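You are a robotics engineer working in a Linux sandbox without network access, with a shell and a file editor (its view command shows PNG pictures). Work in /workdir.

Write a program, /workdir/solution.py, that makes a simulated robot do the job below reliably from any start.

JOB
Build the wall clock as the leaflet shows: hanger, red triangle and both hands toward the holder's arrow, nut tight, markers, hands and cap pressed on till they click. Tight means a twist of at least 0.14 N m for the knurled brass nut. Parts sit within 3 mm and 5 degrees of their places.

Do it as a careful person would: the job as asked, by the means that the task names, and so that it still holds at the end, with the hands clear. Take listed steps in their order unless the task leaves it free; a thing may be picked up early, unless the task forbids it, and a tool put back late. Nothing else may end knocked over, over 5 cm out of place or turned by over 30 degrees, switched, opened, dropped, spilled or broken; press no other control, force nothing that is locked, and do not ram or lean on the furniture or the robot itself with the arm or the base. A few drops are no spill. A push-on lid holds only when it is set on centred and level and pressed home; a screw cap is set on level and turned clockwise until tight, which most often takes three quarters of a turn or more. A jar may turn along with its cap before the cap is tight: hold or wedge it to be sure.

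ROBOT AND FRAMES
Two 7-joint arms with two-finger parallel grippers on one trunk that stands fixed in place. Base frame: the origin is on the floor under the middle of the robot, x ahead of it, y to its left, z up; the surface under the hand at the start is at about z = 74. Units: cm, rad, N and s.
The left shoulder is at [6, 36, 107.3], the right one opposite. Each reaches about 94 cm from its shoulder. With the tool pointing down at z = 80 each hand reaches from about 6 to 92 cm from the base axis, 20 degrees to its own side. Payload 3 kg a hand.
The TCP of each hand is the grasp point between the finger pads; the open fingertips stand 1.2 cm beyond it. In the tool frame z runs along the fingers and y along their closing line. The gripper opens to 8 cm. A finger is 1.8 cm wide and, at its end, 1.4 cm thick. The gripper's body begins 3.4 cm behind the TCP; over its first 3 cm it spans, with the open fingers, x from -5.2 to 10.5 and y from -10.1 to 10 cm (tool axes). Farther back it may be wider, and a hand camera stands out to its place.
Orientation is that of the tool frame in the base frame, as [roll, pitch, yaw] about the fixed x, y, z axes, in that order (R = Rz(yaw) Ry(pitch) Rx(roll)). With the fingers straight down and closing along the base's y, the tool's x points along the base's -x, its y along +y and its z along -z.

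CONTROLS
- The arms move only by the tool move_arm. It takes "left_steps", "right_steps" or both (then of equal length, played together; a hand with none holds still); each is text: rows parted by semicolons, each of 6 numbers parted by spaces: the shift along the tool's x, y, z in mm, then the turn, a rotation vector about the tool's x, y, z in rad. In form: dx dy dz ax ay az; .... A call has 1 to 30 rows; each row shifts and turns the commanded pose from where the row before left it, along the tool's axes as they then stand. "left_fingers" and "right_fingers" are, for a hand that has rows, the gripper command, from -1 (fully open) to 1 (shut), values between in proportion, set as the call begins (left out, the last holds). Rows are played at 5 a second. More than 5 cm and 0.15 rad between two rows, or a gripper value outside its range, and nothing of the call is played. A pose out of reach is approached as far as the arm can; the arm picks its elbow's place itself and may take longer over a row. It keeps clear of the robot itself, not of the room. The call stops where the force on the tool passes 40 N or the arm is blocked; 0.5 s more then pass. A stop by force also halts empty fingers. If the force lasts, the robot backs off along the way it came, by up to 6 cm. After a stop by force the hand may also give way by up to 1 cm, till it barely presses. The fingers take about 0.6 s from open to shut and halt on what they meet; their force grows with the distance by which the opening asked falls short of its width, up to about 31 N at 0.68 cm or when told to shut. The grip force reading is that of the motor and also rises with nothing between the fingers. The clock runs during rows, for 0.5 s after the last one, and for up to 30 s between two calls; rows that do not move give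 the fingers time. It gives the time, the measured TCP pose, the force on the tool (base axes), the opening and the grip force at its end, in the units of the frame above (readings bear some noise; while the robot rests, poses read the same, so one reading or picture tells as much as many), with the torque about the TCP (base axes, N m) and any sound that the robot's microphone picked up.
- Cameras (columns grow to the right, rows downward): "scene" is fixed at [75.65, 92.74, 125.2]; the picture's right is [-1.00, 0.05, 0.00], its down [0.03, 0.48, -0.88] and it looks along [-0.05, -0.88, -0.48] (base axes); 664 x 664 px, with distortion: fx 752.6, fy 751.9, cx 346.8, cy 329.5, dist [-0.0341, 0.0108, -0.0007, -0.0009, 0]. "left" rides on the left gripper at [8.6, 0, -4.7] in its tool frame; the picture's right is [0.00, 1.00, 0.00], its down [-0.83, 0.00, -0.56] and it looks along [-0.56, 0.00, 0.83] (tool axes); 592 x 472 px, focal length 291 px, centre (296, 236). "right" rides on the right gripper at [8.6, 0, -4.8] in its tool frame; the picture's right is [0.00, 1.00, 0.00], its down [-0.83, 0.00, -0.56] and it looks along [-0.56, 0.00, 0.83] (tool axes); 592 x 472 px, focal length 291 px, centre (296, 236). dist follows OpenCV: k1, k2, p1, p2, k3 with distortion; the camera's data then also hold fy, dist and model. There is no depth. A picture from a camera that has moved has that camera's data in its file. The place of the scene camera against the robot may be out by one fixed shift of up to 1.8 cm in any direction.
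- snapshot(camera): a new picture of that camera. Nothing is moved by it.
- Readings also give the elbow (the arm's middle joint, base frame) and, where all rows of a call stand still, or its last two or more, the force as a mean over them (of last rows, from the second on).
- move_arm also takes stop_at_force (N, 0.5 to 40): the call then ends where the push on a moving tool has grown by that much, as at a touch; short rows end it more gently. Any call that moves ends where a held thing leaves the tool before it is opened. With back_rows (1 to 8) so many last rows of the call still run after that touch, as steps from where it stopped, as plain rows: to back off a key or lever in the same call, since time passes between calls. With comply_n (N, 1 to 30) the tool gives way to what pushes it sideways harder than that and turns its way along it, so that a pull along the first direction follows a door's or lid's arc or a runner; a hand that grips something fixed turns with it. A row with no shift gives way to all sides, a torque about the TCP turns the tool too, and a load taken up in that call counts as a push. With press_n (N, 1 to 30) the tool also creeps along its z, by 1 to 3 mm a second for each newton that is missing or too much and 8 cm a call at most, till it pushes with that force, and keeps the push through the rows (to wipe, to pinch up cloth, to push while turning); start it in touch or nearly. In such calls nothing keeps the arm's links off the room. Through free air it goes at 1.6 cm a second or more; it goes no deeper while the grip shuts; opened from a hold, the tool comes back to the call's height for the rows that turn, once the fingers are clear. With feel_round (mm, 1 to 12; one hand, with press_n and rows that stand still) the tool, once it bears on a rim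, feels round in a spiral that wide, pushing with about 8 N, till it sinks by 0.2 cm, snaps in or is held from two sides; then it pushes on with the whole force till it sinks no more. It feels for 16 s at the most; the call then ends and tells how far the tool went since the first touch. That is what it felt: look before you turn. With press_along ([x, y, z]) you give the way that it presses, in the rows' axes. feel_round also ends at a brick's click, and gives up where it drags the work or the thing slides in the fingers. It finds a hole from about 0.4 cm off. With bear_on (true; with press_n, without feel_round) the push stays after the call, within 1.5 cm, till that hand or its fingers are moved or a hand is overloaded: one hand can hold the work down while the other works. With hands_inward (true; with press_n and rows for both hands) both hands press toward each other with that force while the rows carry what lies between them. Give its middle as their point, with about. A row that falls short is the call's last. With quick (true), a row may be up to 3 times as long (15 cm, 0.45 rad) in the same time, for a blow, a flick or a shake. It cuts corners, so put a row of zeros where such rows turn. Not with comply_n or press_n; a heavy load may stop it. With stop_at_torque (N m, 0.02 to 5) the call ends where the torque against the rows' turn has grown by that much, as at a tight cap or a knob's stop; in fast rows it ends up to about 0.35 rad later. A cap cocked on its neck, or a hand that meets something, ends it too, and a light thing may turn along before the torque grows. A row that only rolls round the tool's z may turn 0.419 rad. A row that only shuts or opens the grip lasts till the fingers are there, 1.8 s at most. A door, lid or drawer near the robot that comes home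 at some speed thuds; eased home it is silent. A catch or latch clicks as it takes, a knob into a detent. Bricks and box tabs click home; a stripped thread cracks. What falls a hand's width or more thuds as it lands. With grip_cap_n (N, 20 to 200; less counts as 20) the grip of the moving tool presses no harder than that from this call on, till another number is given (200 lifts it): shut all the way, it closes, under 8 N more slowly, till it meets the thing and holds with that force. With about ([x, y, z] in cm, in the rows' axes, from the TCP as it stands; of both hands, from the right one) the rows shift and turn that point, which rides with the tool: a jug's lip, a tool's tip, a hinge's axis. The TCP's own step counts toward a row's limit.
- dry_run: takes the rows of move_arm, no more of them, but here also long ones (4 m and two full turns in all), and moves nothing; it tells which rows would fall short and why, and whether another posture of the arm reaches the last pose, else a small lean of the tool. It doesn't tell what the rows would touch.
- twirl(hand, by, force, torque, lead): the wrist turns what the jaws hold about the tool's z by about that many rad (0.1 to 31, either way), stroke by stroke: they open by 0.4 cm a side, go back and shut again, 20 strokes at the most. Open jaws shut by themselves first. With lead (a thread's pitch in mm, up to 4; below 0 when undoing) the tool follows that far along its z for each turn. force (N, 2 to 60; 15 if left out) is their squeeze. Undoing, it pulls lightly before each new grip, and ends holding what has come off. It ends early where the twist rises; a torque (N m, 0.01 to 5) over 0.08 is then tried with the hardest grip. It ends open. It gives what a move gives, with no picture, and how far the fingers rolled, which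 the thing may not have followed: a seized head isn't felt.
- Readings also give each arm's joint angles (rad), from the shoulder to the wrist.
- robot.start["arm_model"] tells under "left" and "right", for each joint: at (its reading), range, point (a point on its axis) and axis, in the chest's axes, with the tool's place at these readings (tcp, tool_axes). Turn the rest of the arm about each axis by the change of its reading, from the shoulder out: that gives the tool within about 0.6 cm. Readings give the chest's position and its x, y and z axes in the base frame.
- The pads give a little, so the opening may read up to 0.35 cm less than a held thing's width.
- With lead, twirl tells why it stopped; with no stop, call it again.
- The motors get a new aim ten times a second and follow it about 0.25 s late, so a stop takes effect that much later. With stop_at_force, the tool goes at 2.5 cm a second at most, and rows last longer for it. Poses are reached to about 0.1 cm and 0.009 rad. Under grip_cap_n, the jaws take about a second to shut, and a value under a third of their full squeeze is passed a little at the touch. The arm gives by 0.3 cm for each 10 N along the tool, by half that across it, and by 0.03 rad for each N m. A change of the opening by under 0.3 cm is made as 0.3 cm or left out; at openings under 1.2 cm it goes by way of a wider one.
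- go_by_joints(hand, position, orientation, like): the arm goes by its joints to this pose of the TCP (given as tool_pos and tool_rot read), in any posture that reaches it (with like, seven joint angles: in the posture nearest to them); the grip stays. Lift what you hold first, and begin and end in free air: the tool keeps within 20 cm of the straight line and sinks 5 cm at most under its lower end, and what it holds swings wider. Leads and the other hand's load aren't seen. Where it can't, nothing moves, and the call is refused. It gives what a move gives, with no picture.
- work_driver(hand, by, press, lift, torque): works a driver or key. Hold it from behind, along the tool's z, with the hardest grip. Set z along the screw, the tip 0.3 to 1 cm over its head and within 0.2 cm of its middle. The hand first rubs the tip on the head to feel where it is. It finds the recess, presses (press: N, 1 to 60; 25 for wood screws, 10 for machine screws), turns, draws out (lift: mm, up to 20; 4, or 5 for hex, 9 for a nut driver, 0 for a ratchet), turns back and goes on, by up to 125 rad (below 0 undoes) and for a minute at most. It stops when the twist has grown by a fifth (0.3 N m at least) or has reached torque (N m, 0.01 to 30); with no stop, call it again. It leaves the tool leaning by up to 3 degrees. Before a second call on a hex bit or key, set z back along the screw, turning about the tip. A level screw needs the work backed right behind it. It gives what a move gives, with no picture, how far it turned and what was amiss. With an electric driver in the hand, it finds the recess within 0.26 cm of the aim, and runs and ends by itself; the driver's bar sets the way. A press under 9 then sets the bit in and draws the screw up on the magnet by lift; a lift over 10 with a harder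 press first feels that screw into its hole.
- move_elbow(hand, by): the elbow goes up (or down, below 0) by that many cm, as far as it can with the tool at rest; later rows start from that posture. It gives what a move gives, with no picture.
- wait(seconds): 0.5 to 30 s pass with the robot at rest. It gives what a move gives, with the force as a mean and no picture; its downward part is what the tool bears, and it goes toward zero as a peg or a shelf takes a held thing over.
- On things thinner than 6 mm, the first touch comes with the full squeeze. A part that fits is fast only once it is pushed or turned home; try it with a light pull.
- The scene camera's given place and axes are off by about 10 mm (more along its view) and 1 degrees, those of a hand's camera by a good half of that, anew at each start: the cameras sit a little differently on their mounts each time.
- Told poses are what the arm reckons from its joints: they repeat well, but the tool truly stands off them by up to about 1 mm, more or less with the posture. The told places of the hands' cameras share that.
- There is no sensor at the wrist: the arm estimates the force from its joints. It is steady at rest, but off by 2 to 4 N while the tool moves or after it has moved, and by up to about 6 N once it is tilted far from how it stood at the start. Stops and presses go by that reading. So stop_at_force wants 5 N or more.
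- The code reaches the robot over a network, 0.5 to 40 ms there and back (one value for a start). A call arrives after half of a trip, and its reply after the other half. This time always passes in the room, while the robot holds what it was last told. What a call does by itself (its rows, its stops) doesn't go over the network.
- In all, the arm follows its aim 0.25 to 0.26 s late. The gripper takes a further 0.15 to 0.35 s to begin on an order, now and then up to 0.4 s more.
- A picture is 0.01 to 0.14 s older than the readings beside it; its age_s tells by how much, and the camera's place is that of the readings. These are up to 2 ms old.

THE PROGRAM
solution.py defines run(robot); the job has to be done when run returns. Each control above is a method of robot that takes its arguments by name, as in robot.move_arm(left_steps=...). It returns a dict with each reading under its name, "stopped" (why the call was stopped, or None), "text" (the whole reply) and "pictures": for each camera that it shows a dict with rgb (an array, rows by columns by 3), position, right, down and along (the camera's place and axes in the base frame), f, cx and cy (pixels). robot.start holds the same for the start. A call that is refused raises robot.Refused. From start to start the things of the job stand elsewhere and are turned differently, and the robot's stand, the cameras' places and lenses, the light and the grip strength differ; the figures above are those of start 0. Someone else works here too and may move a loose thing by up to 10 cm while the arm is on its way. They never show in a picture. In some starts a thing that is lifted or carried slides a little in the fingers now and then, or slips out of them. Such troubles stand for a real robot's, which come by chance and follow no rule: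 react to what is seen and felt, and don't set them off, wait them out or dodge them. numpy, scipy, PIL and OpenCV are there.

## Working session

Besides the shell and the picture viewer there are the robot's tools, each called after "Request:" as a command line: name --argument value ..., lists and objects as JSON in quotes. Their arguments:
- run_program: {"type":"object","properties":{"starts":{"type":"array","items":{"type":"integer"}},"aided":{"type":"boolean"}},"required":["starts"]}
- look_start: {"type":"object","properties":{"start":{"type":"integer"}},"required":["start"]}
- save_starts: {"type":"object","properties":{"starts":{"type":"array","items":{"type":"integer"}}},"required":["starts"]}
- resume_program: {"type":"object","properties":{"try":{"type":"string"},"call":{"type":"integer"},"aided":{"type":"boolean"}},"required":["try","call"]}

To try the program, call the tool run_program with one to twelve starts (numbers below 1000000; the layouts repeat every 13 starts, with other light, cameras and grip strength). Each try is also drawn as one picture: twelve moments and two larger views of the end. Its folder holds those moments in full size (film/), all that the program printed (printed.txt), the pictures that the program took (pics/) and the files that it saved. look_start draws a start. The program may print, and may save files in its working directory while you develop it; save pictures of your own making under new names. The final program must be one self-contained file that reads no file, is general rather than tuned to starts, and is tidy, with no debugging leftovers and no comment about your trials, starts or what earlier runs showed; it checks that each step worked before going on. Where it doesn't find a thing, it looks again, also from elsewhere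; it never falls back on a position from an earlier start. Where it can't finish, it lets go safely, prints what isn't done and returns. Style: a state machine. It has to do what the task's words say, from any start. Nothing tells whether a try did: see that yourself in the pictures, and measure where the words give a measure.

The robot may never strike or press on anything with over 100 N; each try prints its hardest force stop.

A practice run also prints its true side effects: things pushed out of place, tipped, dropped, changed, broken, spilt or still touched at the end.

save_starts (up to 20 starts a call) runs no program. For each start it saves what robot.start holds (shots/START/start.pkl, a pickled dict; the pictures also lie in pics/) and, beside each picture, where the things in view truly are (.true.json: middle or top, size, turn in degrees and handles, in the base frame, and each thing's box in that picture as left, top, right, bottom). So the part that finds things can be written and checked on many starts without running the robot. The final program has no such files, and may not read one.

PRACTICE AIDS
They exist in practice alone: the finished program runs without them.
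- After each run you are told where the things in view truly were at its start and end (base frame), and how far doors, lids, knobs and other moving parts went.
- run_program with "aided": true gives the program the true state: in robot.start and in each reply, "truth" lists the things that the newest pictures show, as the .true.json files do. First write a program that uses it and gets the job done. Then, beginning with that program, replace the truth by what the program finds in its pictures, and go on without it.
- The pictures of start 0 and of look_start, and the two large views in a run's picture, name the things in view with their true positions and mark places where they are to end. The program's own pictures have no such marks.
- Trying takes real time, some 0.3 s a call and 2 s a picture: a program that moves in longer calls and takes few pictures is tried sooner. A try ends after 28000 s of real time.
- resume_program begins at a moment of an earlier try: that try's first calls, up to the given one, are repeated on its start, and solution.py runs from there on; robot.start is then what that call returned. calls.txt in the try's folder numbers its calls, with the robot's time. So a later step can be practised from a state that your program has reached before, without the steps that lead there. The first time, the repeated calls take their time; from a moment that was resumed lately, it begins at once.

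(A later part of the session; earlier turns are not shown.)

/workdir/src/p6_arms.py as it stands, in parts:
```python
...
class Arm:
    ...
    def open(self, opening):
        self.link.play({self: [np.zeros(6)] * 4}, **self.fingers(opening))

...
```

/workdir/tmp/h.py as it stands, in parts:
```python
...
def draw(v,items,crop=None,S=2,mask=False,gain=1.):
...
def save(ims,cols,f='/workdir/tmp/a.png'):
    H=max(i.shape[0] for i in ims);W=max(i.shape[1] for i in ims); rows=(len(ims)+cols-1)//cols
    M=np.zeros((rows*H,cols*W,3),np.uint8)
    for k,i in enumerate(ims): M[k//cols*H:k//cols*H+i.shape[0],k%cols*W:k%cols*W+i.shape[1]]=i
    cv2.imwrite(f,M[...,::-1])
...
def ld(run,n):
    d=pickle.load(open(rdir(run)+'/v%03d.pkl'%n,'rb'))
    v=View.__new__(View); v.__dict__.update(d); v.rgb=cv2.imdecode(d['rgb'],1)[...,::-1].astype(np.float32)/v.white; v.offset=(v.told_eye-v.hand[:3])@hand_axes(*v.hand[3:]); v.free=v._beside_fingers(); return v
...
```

View /workdir/tmp/a.png

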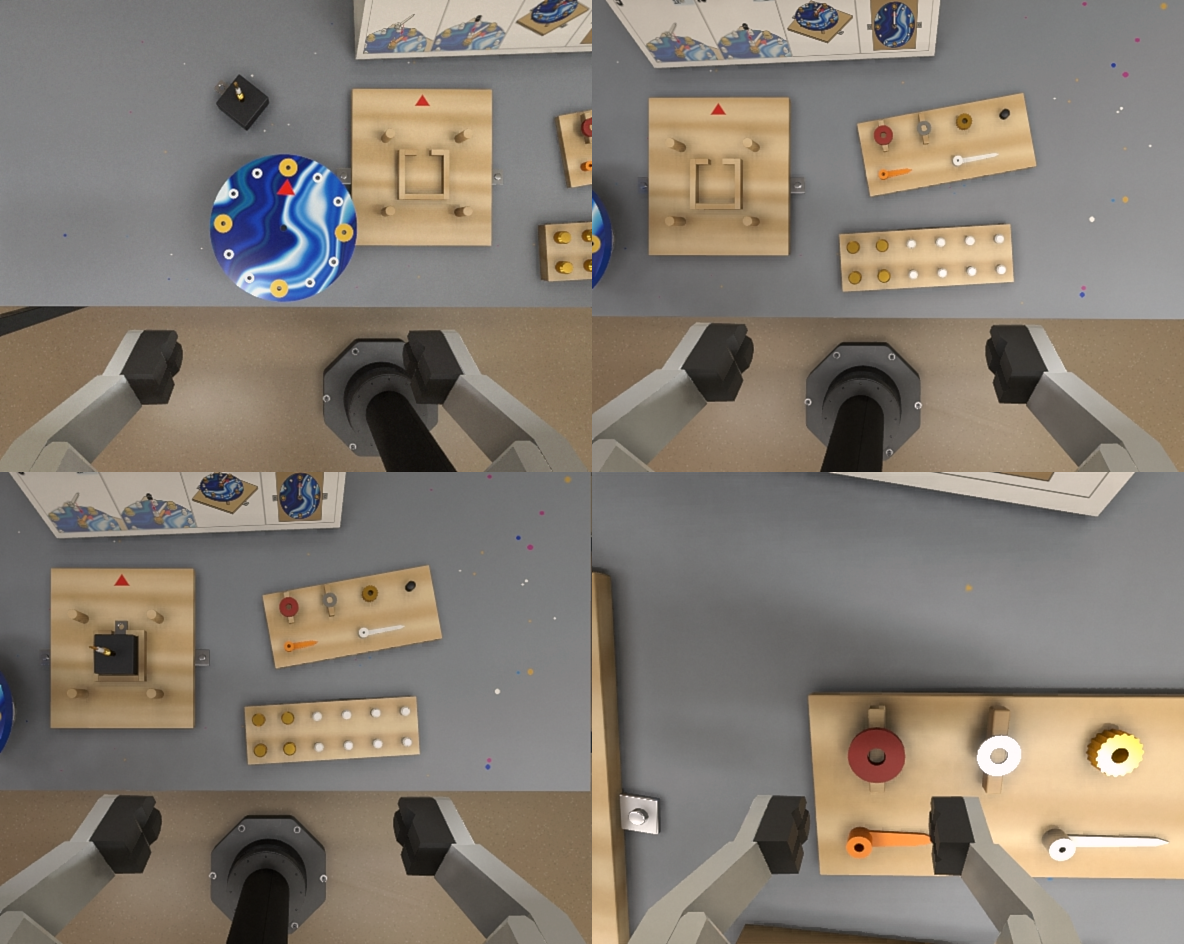

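```bash
cd /workdir && grep -rh "dry_run" runs/*/log.txt runs/*/printed.txt 2>/dev/null | sort | uniq -c | sort -rn | head -8 | cut -c1-260; cat tmp/x2.py | head -40; python - <<'E'
NF=5
exec(open('/workdir/tmp/h.py').read())
ims=[draw(ld('27.17',n),[],S=1) for n in (43,45,55,56)]
save(ims,2)
E
grep -n "LOOK v05[0-9]\|lift_dial" runs/027_start17/log.txt | cut -c1-100; grep "FIT find_dial" runs/027_start17/log.txt | cut -c1-150
```

```text
      1    #11 dry_run left hand would fall short: row 2 (row 2: the arm is stretched; short by 27.1 cm and 0.0 rad; no cle

def run(robot):
    r=_Robot(robot); job=Job(r); a=job.left
    out=[]
    for pose in ([73,52,98,0,0,-0.55],[73,52,98,0,0,0.55],[72,52,98,1.57,-0.5,0],[72,52,98,3.14,0,0.5]):
        try: a.go(np.array(pose,float),opening=2,rest=3)
        except Trouble as e: log(e)
        p=r.snapshot(camera='scene')['pictures']['scene']; out.append((a.pose,p))
    pickle.dump(out,open('hand.pkl','wb'))
    log(a.reading('joint angles'))
    from scipy.spatial.transform import Rotation as R
    t=job.link.reply['t']
    rep=r.go_by_joints(hand='left',position=[50,50,102],orientation=[float(x) for x in R.from_matrix(hand_axes(0.3)).as_euler('xyz')],like=[0,0,0,2.0,0,1.1,-2.8])
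    log(rep['text'],t)
    rep=r.go_by_joints(hand='left',position=[50,50,102],orientation=[float(x) for x in R.from_matrix(hand_axes(0.3)).as_euler('xyz')],like=[1.0,0,-1.0,2.0,0,1.1,-2.8])
    log(rep['left_joint angles'],rep['left_elbow'],rep['t'])
    rep=r.dry_run(left_steps='300 0 0 0 0 0; 300 0 0 0 0 0'); log({k:v for k,v in rep.items() if k!='pictures'})
128:STATE lift_dial dial call 88 t 143.9
183:   LOOK v050 left [ 76.82  23.91  78.75 246.67  31.51   0.09]
186:   LOOK v051 right [69.29  6.19 78.01 67.09 40.22 -0.09]
190:   LOOK v052 left [ 76.75  23.79  77.83 247.59  31.28  -0.49]
193:   LOOK v053 right [69.34  6.04 77.27 66.92 39.76  0.09]
202:   LOOK v054 left [ 72.99  14.92  90.4  247.3   11.63   0.38]
208:   LOOK v055 right [ 61.51 -10.06 109.28  -0.23  34.38   0.09]
211:   LOOK v056 right [ 81.08 -15.52  81.63  10.49  19.94  -0.03]
214:   LOOK v057 right [ 81.08 -15.4   78.32   9.91  20.28   0.32]
222:   LOOK v058 right [73.12 14.97 84.44 37.3  19.77 -0.32]
228:   LOOK v059 right [73.06 15.02 83.13 37.07 20.11  0.38]
   FIT find_dial [22] [64.9  35.39 81.04  0.04  0.1  -4.09] d [-0.02 -0.07  0.06  0.04  0.1   1.91] 0.95 T dial [64.9, 35.5, 80.5] -94.0 0
   FIT find_dial [36] [64.89 35.36 81.06 -0.01  0.12 -4.09] d [ 0.05 -0.05  0.08 -0.01  0.12  1.91] 0.94 T dial [64.9, 35.5, 80.5] -94.0 0
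   FIT find_dial [37] [64.9  35.43 81.05  0.02  0.   -4.09] d [ 0.01 -0.02 -0.01  0.02  0.    1.91] 0.99 T dial [64.9, 35.5, 80.5] -94.0 0
```

View /workdir/tmp/a.png

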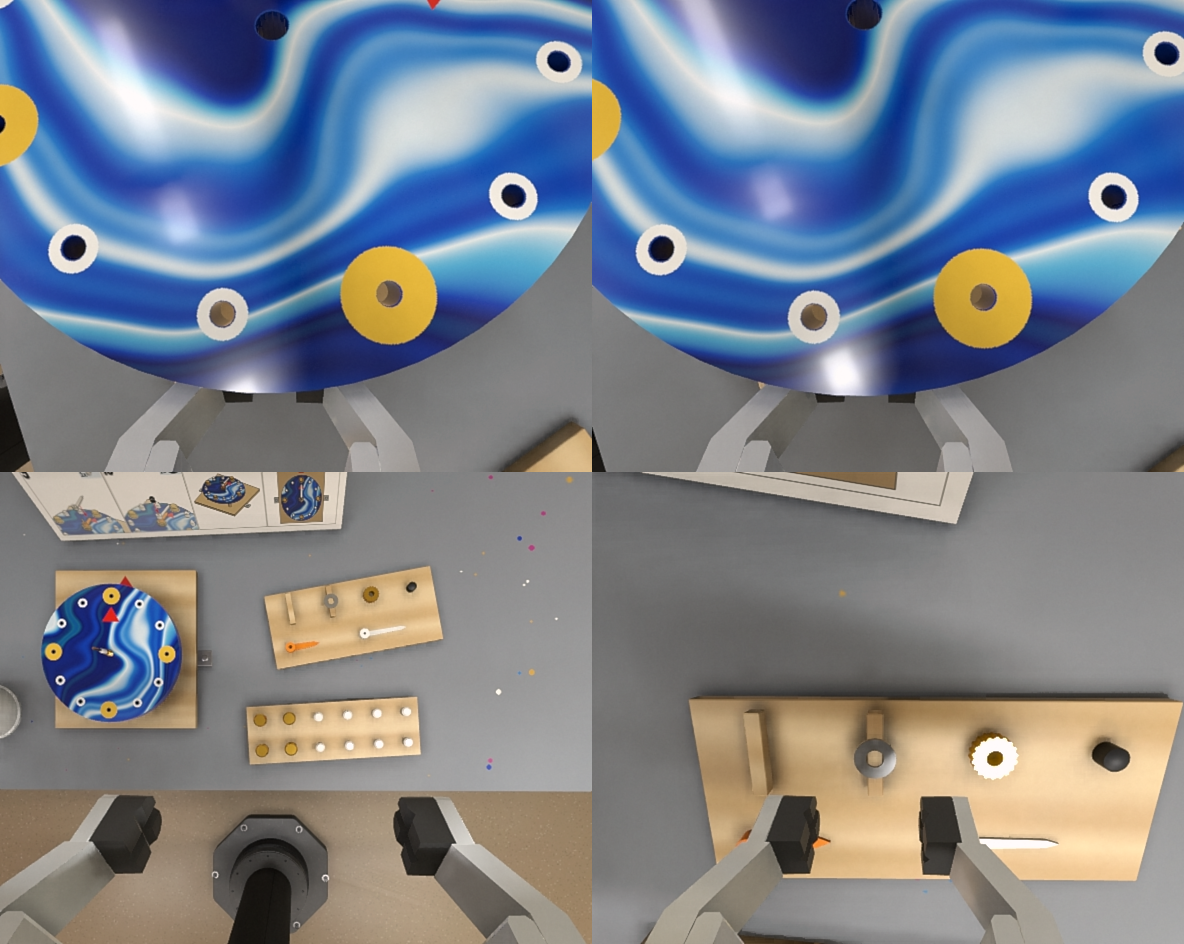

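```bash
cd /workdir && tail -3 runs/028_start0/log.txt | cut -c1-1500; sed -n '92,127p' runs/027_start17/log.txt | cut -c1-210
```

```text
[0.663, -0.326, -0.946, 2.416, -0.326, 0.949, -2.901] [5.69, 44.71, 138.79] 22.8
   #11 dry_run left hand would fall short: row 2 (row 2: the arm is stretched; short by 27.1 cm and 0.0 rad; no cle
{'stopped': None, 'text': 'left hand would fall short: row 2 (row 2: the arm is stretched; short by 27.1 cm and 0.0 rad; no clear posture reaches the last pose from here)', 'left hand would fall short': 'row 2 (row 2: the arm is stretched; short by 27.1 cm and 0.0 rad; no clear posture reaches the last pose from here)', 'truth': [{'name': 'clock movement', 'centre': [80.4, 40.3, 77.4], 'size': [5.6, 8.0, 6.7], 'yaw': -22.0, 'tilt': 0, 'foot_top_z': [74.0, 80.7]}, {'name': 'red rubber spacer', 'centre': [83.4, -7.6, 75.8], 'size': [2.8, 2.8, 0.4], 'yaw': -92.0, 'tilt': 0, 'foot_top_z': [75.6, 76.0]}, {'name': 'blue resin dial', 'centre': [63.3, 42.1, 80.5], 'size': [19.0, 19.0, 1.0], 'yaw': -84.0, 'tilt': 0, 'foot_top_z': [80.0, 81.0]}, {'name': 'steel washer', 'centre': [83.3, -13.6, 75.7], 'size': [2.1, 2.1, 0.2], 'yaw': -92.0, 'tilt': 0, 'foot_top_z': [75.6, 75.8]}, {'name': 'knurled brass nut', 'centre': [83.1, -19.6, 75.2], 'size': [2.2, 2.2, 0.8], 'yaw': -92.0, 'tilt': 0, 'foot_top_z': [74.8, 75.6]}, {'name': 'large gold marker', 'centre': [64.7, -4.8, 75.6], 'size': [1.9, 1.9, 1.8], 'yaw': -100.0, 'tilt': 0, 'foot_top_z': [74.7, 76.4]}, {'name': 'large gold marker', 'centre': [63.9, -9.0, 75.6], 'size': [1.9, 1.9, 1.8], 'yaw': -100.0, 'tilt': 0, 'foot_top_z': [74.7, 76.4]}, {'name': 'large gold marker', 'centre': [69.0, -5.6, 75.6], 'size': [1.9, 1.9, 1.8], 'yaw': -100.0, 'tilt': 0, 'foot_top_z': [74.7, 76.4]}, {'name': 'large gold marker',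 'centre': [68.2, -9.8, 75.6],
   LOOK v030 right [ 61.42  -9.98 108.98   0.11  34.49  -0.49]
   FIT find_board [30] [ 78.87 -18.99  74.77   0.     0.   -79.69] d [-0.03  0.07  0.04  0.    0.    1.31] 1.00 
   #72 r 10 [79.76 -9.59 81.55] F [-2.5 -0.3 -0.3] tz -0.06 op 4.11 0.0 right=-0.02
   LOOK v031 right [79.76 -9.59 81.55 10.37 19.71  0.21]
   FIT find_part [31] [80.   -9.56 75.57  0.    0.    0.  ] d [ 0.03 -0.01  0.    0.    0.    0.  ] 0.94 T spacer [80.0, -9.6, 75.8] -80.0 0
   #74 r 5 [80.06 -9.53 78.49] F [-1.9  0.3  2.1] tz -0.03 op 4.11 0.0
   LOOK v032 right [80.06 -9.53 78.49 10.49 20.   -0.21]
   FIT pick_part [31, 32] [79.98 -9.54 75.57  0.    0.    0.  ] d [-0.02  0.02  0.    0.    0.    0.  ] 0.93 T spacer [80.0, -9.6, 75.8] -80.0 0
   #76 r 6 [80.   -9.61 76.65] F [-1.2 -1.2 -0.1] tz 0.04 op 4.11 0.1 stop_at_force=10
      err [ 0.02 -0.07  0.    0.06  0.34  0.26]
   #77 r 8 [79.99 -9.6  76.65] F [-1.1 -1.2 -0.1] tz 0.04 op 2.39 17.8 grip_cap_n=20 right=1.0
   #78 r 3 [79.98 -9.61 79.19] F [-2.1  0.6  0.2] tz -0.02 op 2.39 17.2
STATE set_part red spacer call 78 t 125.8
   #79 r 13 [73.16 14.9  84.53] F [ 0.4 -0.2  0.5] tz 0.06 op 2.39 17.5
   LOOK v033 right [73.16 14.9  84.53 36.9  20.17  0.09]
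   MOVED red rubber spacer [73.2, 14.9, 83.7] -53.0 2
   FIT look [33] [73.08 14.92 83.45 -0.27  0.09 26.47] d [-0.08  0.02  0.    0.    0.   -0.  ] 0.55 T spacer [73.2, 14.9, 83.7] -53.0 2
   FIT sight_work [33] [72.95 15.01 74.83  0.    0.   -0.6 ] d [-0.08  0.11  0.    0.    0.   -0.16] 0.79 T spacer [73.2, 14.9, 83.7] -53.0 2
   #81 r 4 [73.01 15.1  83.05] F [-0.2  0.5  0.3] tz -0.04 op 2.39 17.5
      err [-0.01  0.12 -0.06 -0.    0.11 -0.09]
   LOOK v034 right [73.01 15.1  83.05 37.3  20.51 -0.09]
   MOVED red rubber spacer [73.0, 15.1, 82.2] -53.0 2
   FIT look [34] [72.95 15.18 81.97 -0.2  -0.29 26.81] d [0.01 0.05 0.   0.   0.   0.  ] 0.61 T spacer [73.0, 15.1, 82.2] -53.0 2
   FIT sight_work [34] [72.97 15.03 74.83  0.    0.   -1.05] d [ 0.01  0.02 -0.    0.    0.   -0.45] 0.55 T spacer [73.0, 15.1, 82.2] -53.0 2
   #83 r 3 [73.03 14.89 82.89] F [-0.9 -0.1  0.5] tz 0.03 op 2.39 17.3
      err [ 0.   -0.06  0.03 -0.01  0.11 -0.09]
   #84 r 30 [73.07 14.86 79.38] F [-2.7  0.4  0.4] tz 0.05 op 2.7 20.9 stop_at_force=6
   #85 r 10 [73.03 14.91 78.38] F [-1.7  0.3  1.1] tz 0.01 op 2.7 20.8 stop_at_force=6
      err [ 0.   -0.04  0.12 -0.01  0.11 -0.09]
   #86 r 4 [73.03 14.91 78.38] F [-1.7  0.3  1.1] tz 0.01 op 3.72 0.1 right=0.08
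   #87 r 6 [73.08 14.92 85.54] F [-0.5 -1.7 -0.1] tz -0.12 op 3.72 0.0
STATE check_part red spacer call 87 t 143.9
   LOOK v035 right [73.08 14.92 85.54 37.3  20.51 -0.09]
   MOVED red rubber spacer [73.0, 14.9, 77.1] -53.0 0
   FIT sight_work [35] [73.04 14.98 74.83  0.    0.   -0.25] d [ 0.07 -0.05  0.    0.    0.    0.79] 0.92 T spacer [73.0, 14.9, 77.1] -53.0 0
   FIT check_part [35] [73.04 14.97 77.07 -0.19  1.45 -2.04] d [ 0.   -0.01  0.24 -0.19  1.45 -2.04] 0.73 T spacer [73.0, 14.9, 77.1] -53.0 0
```

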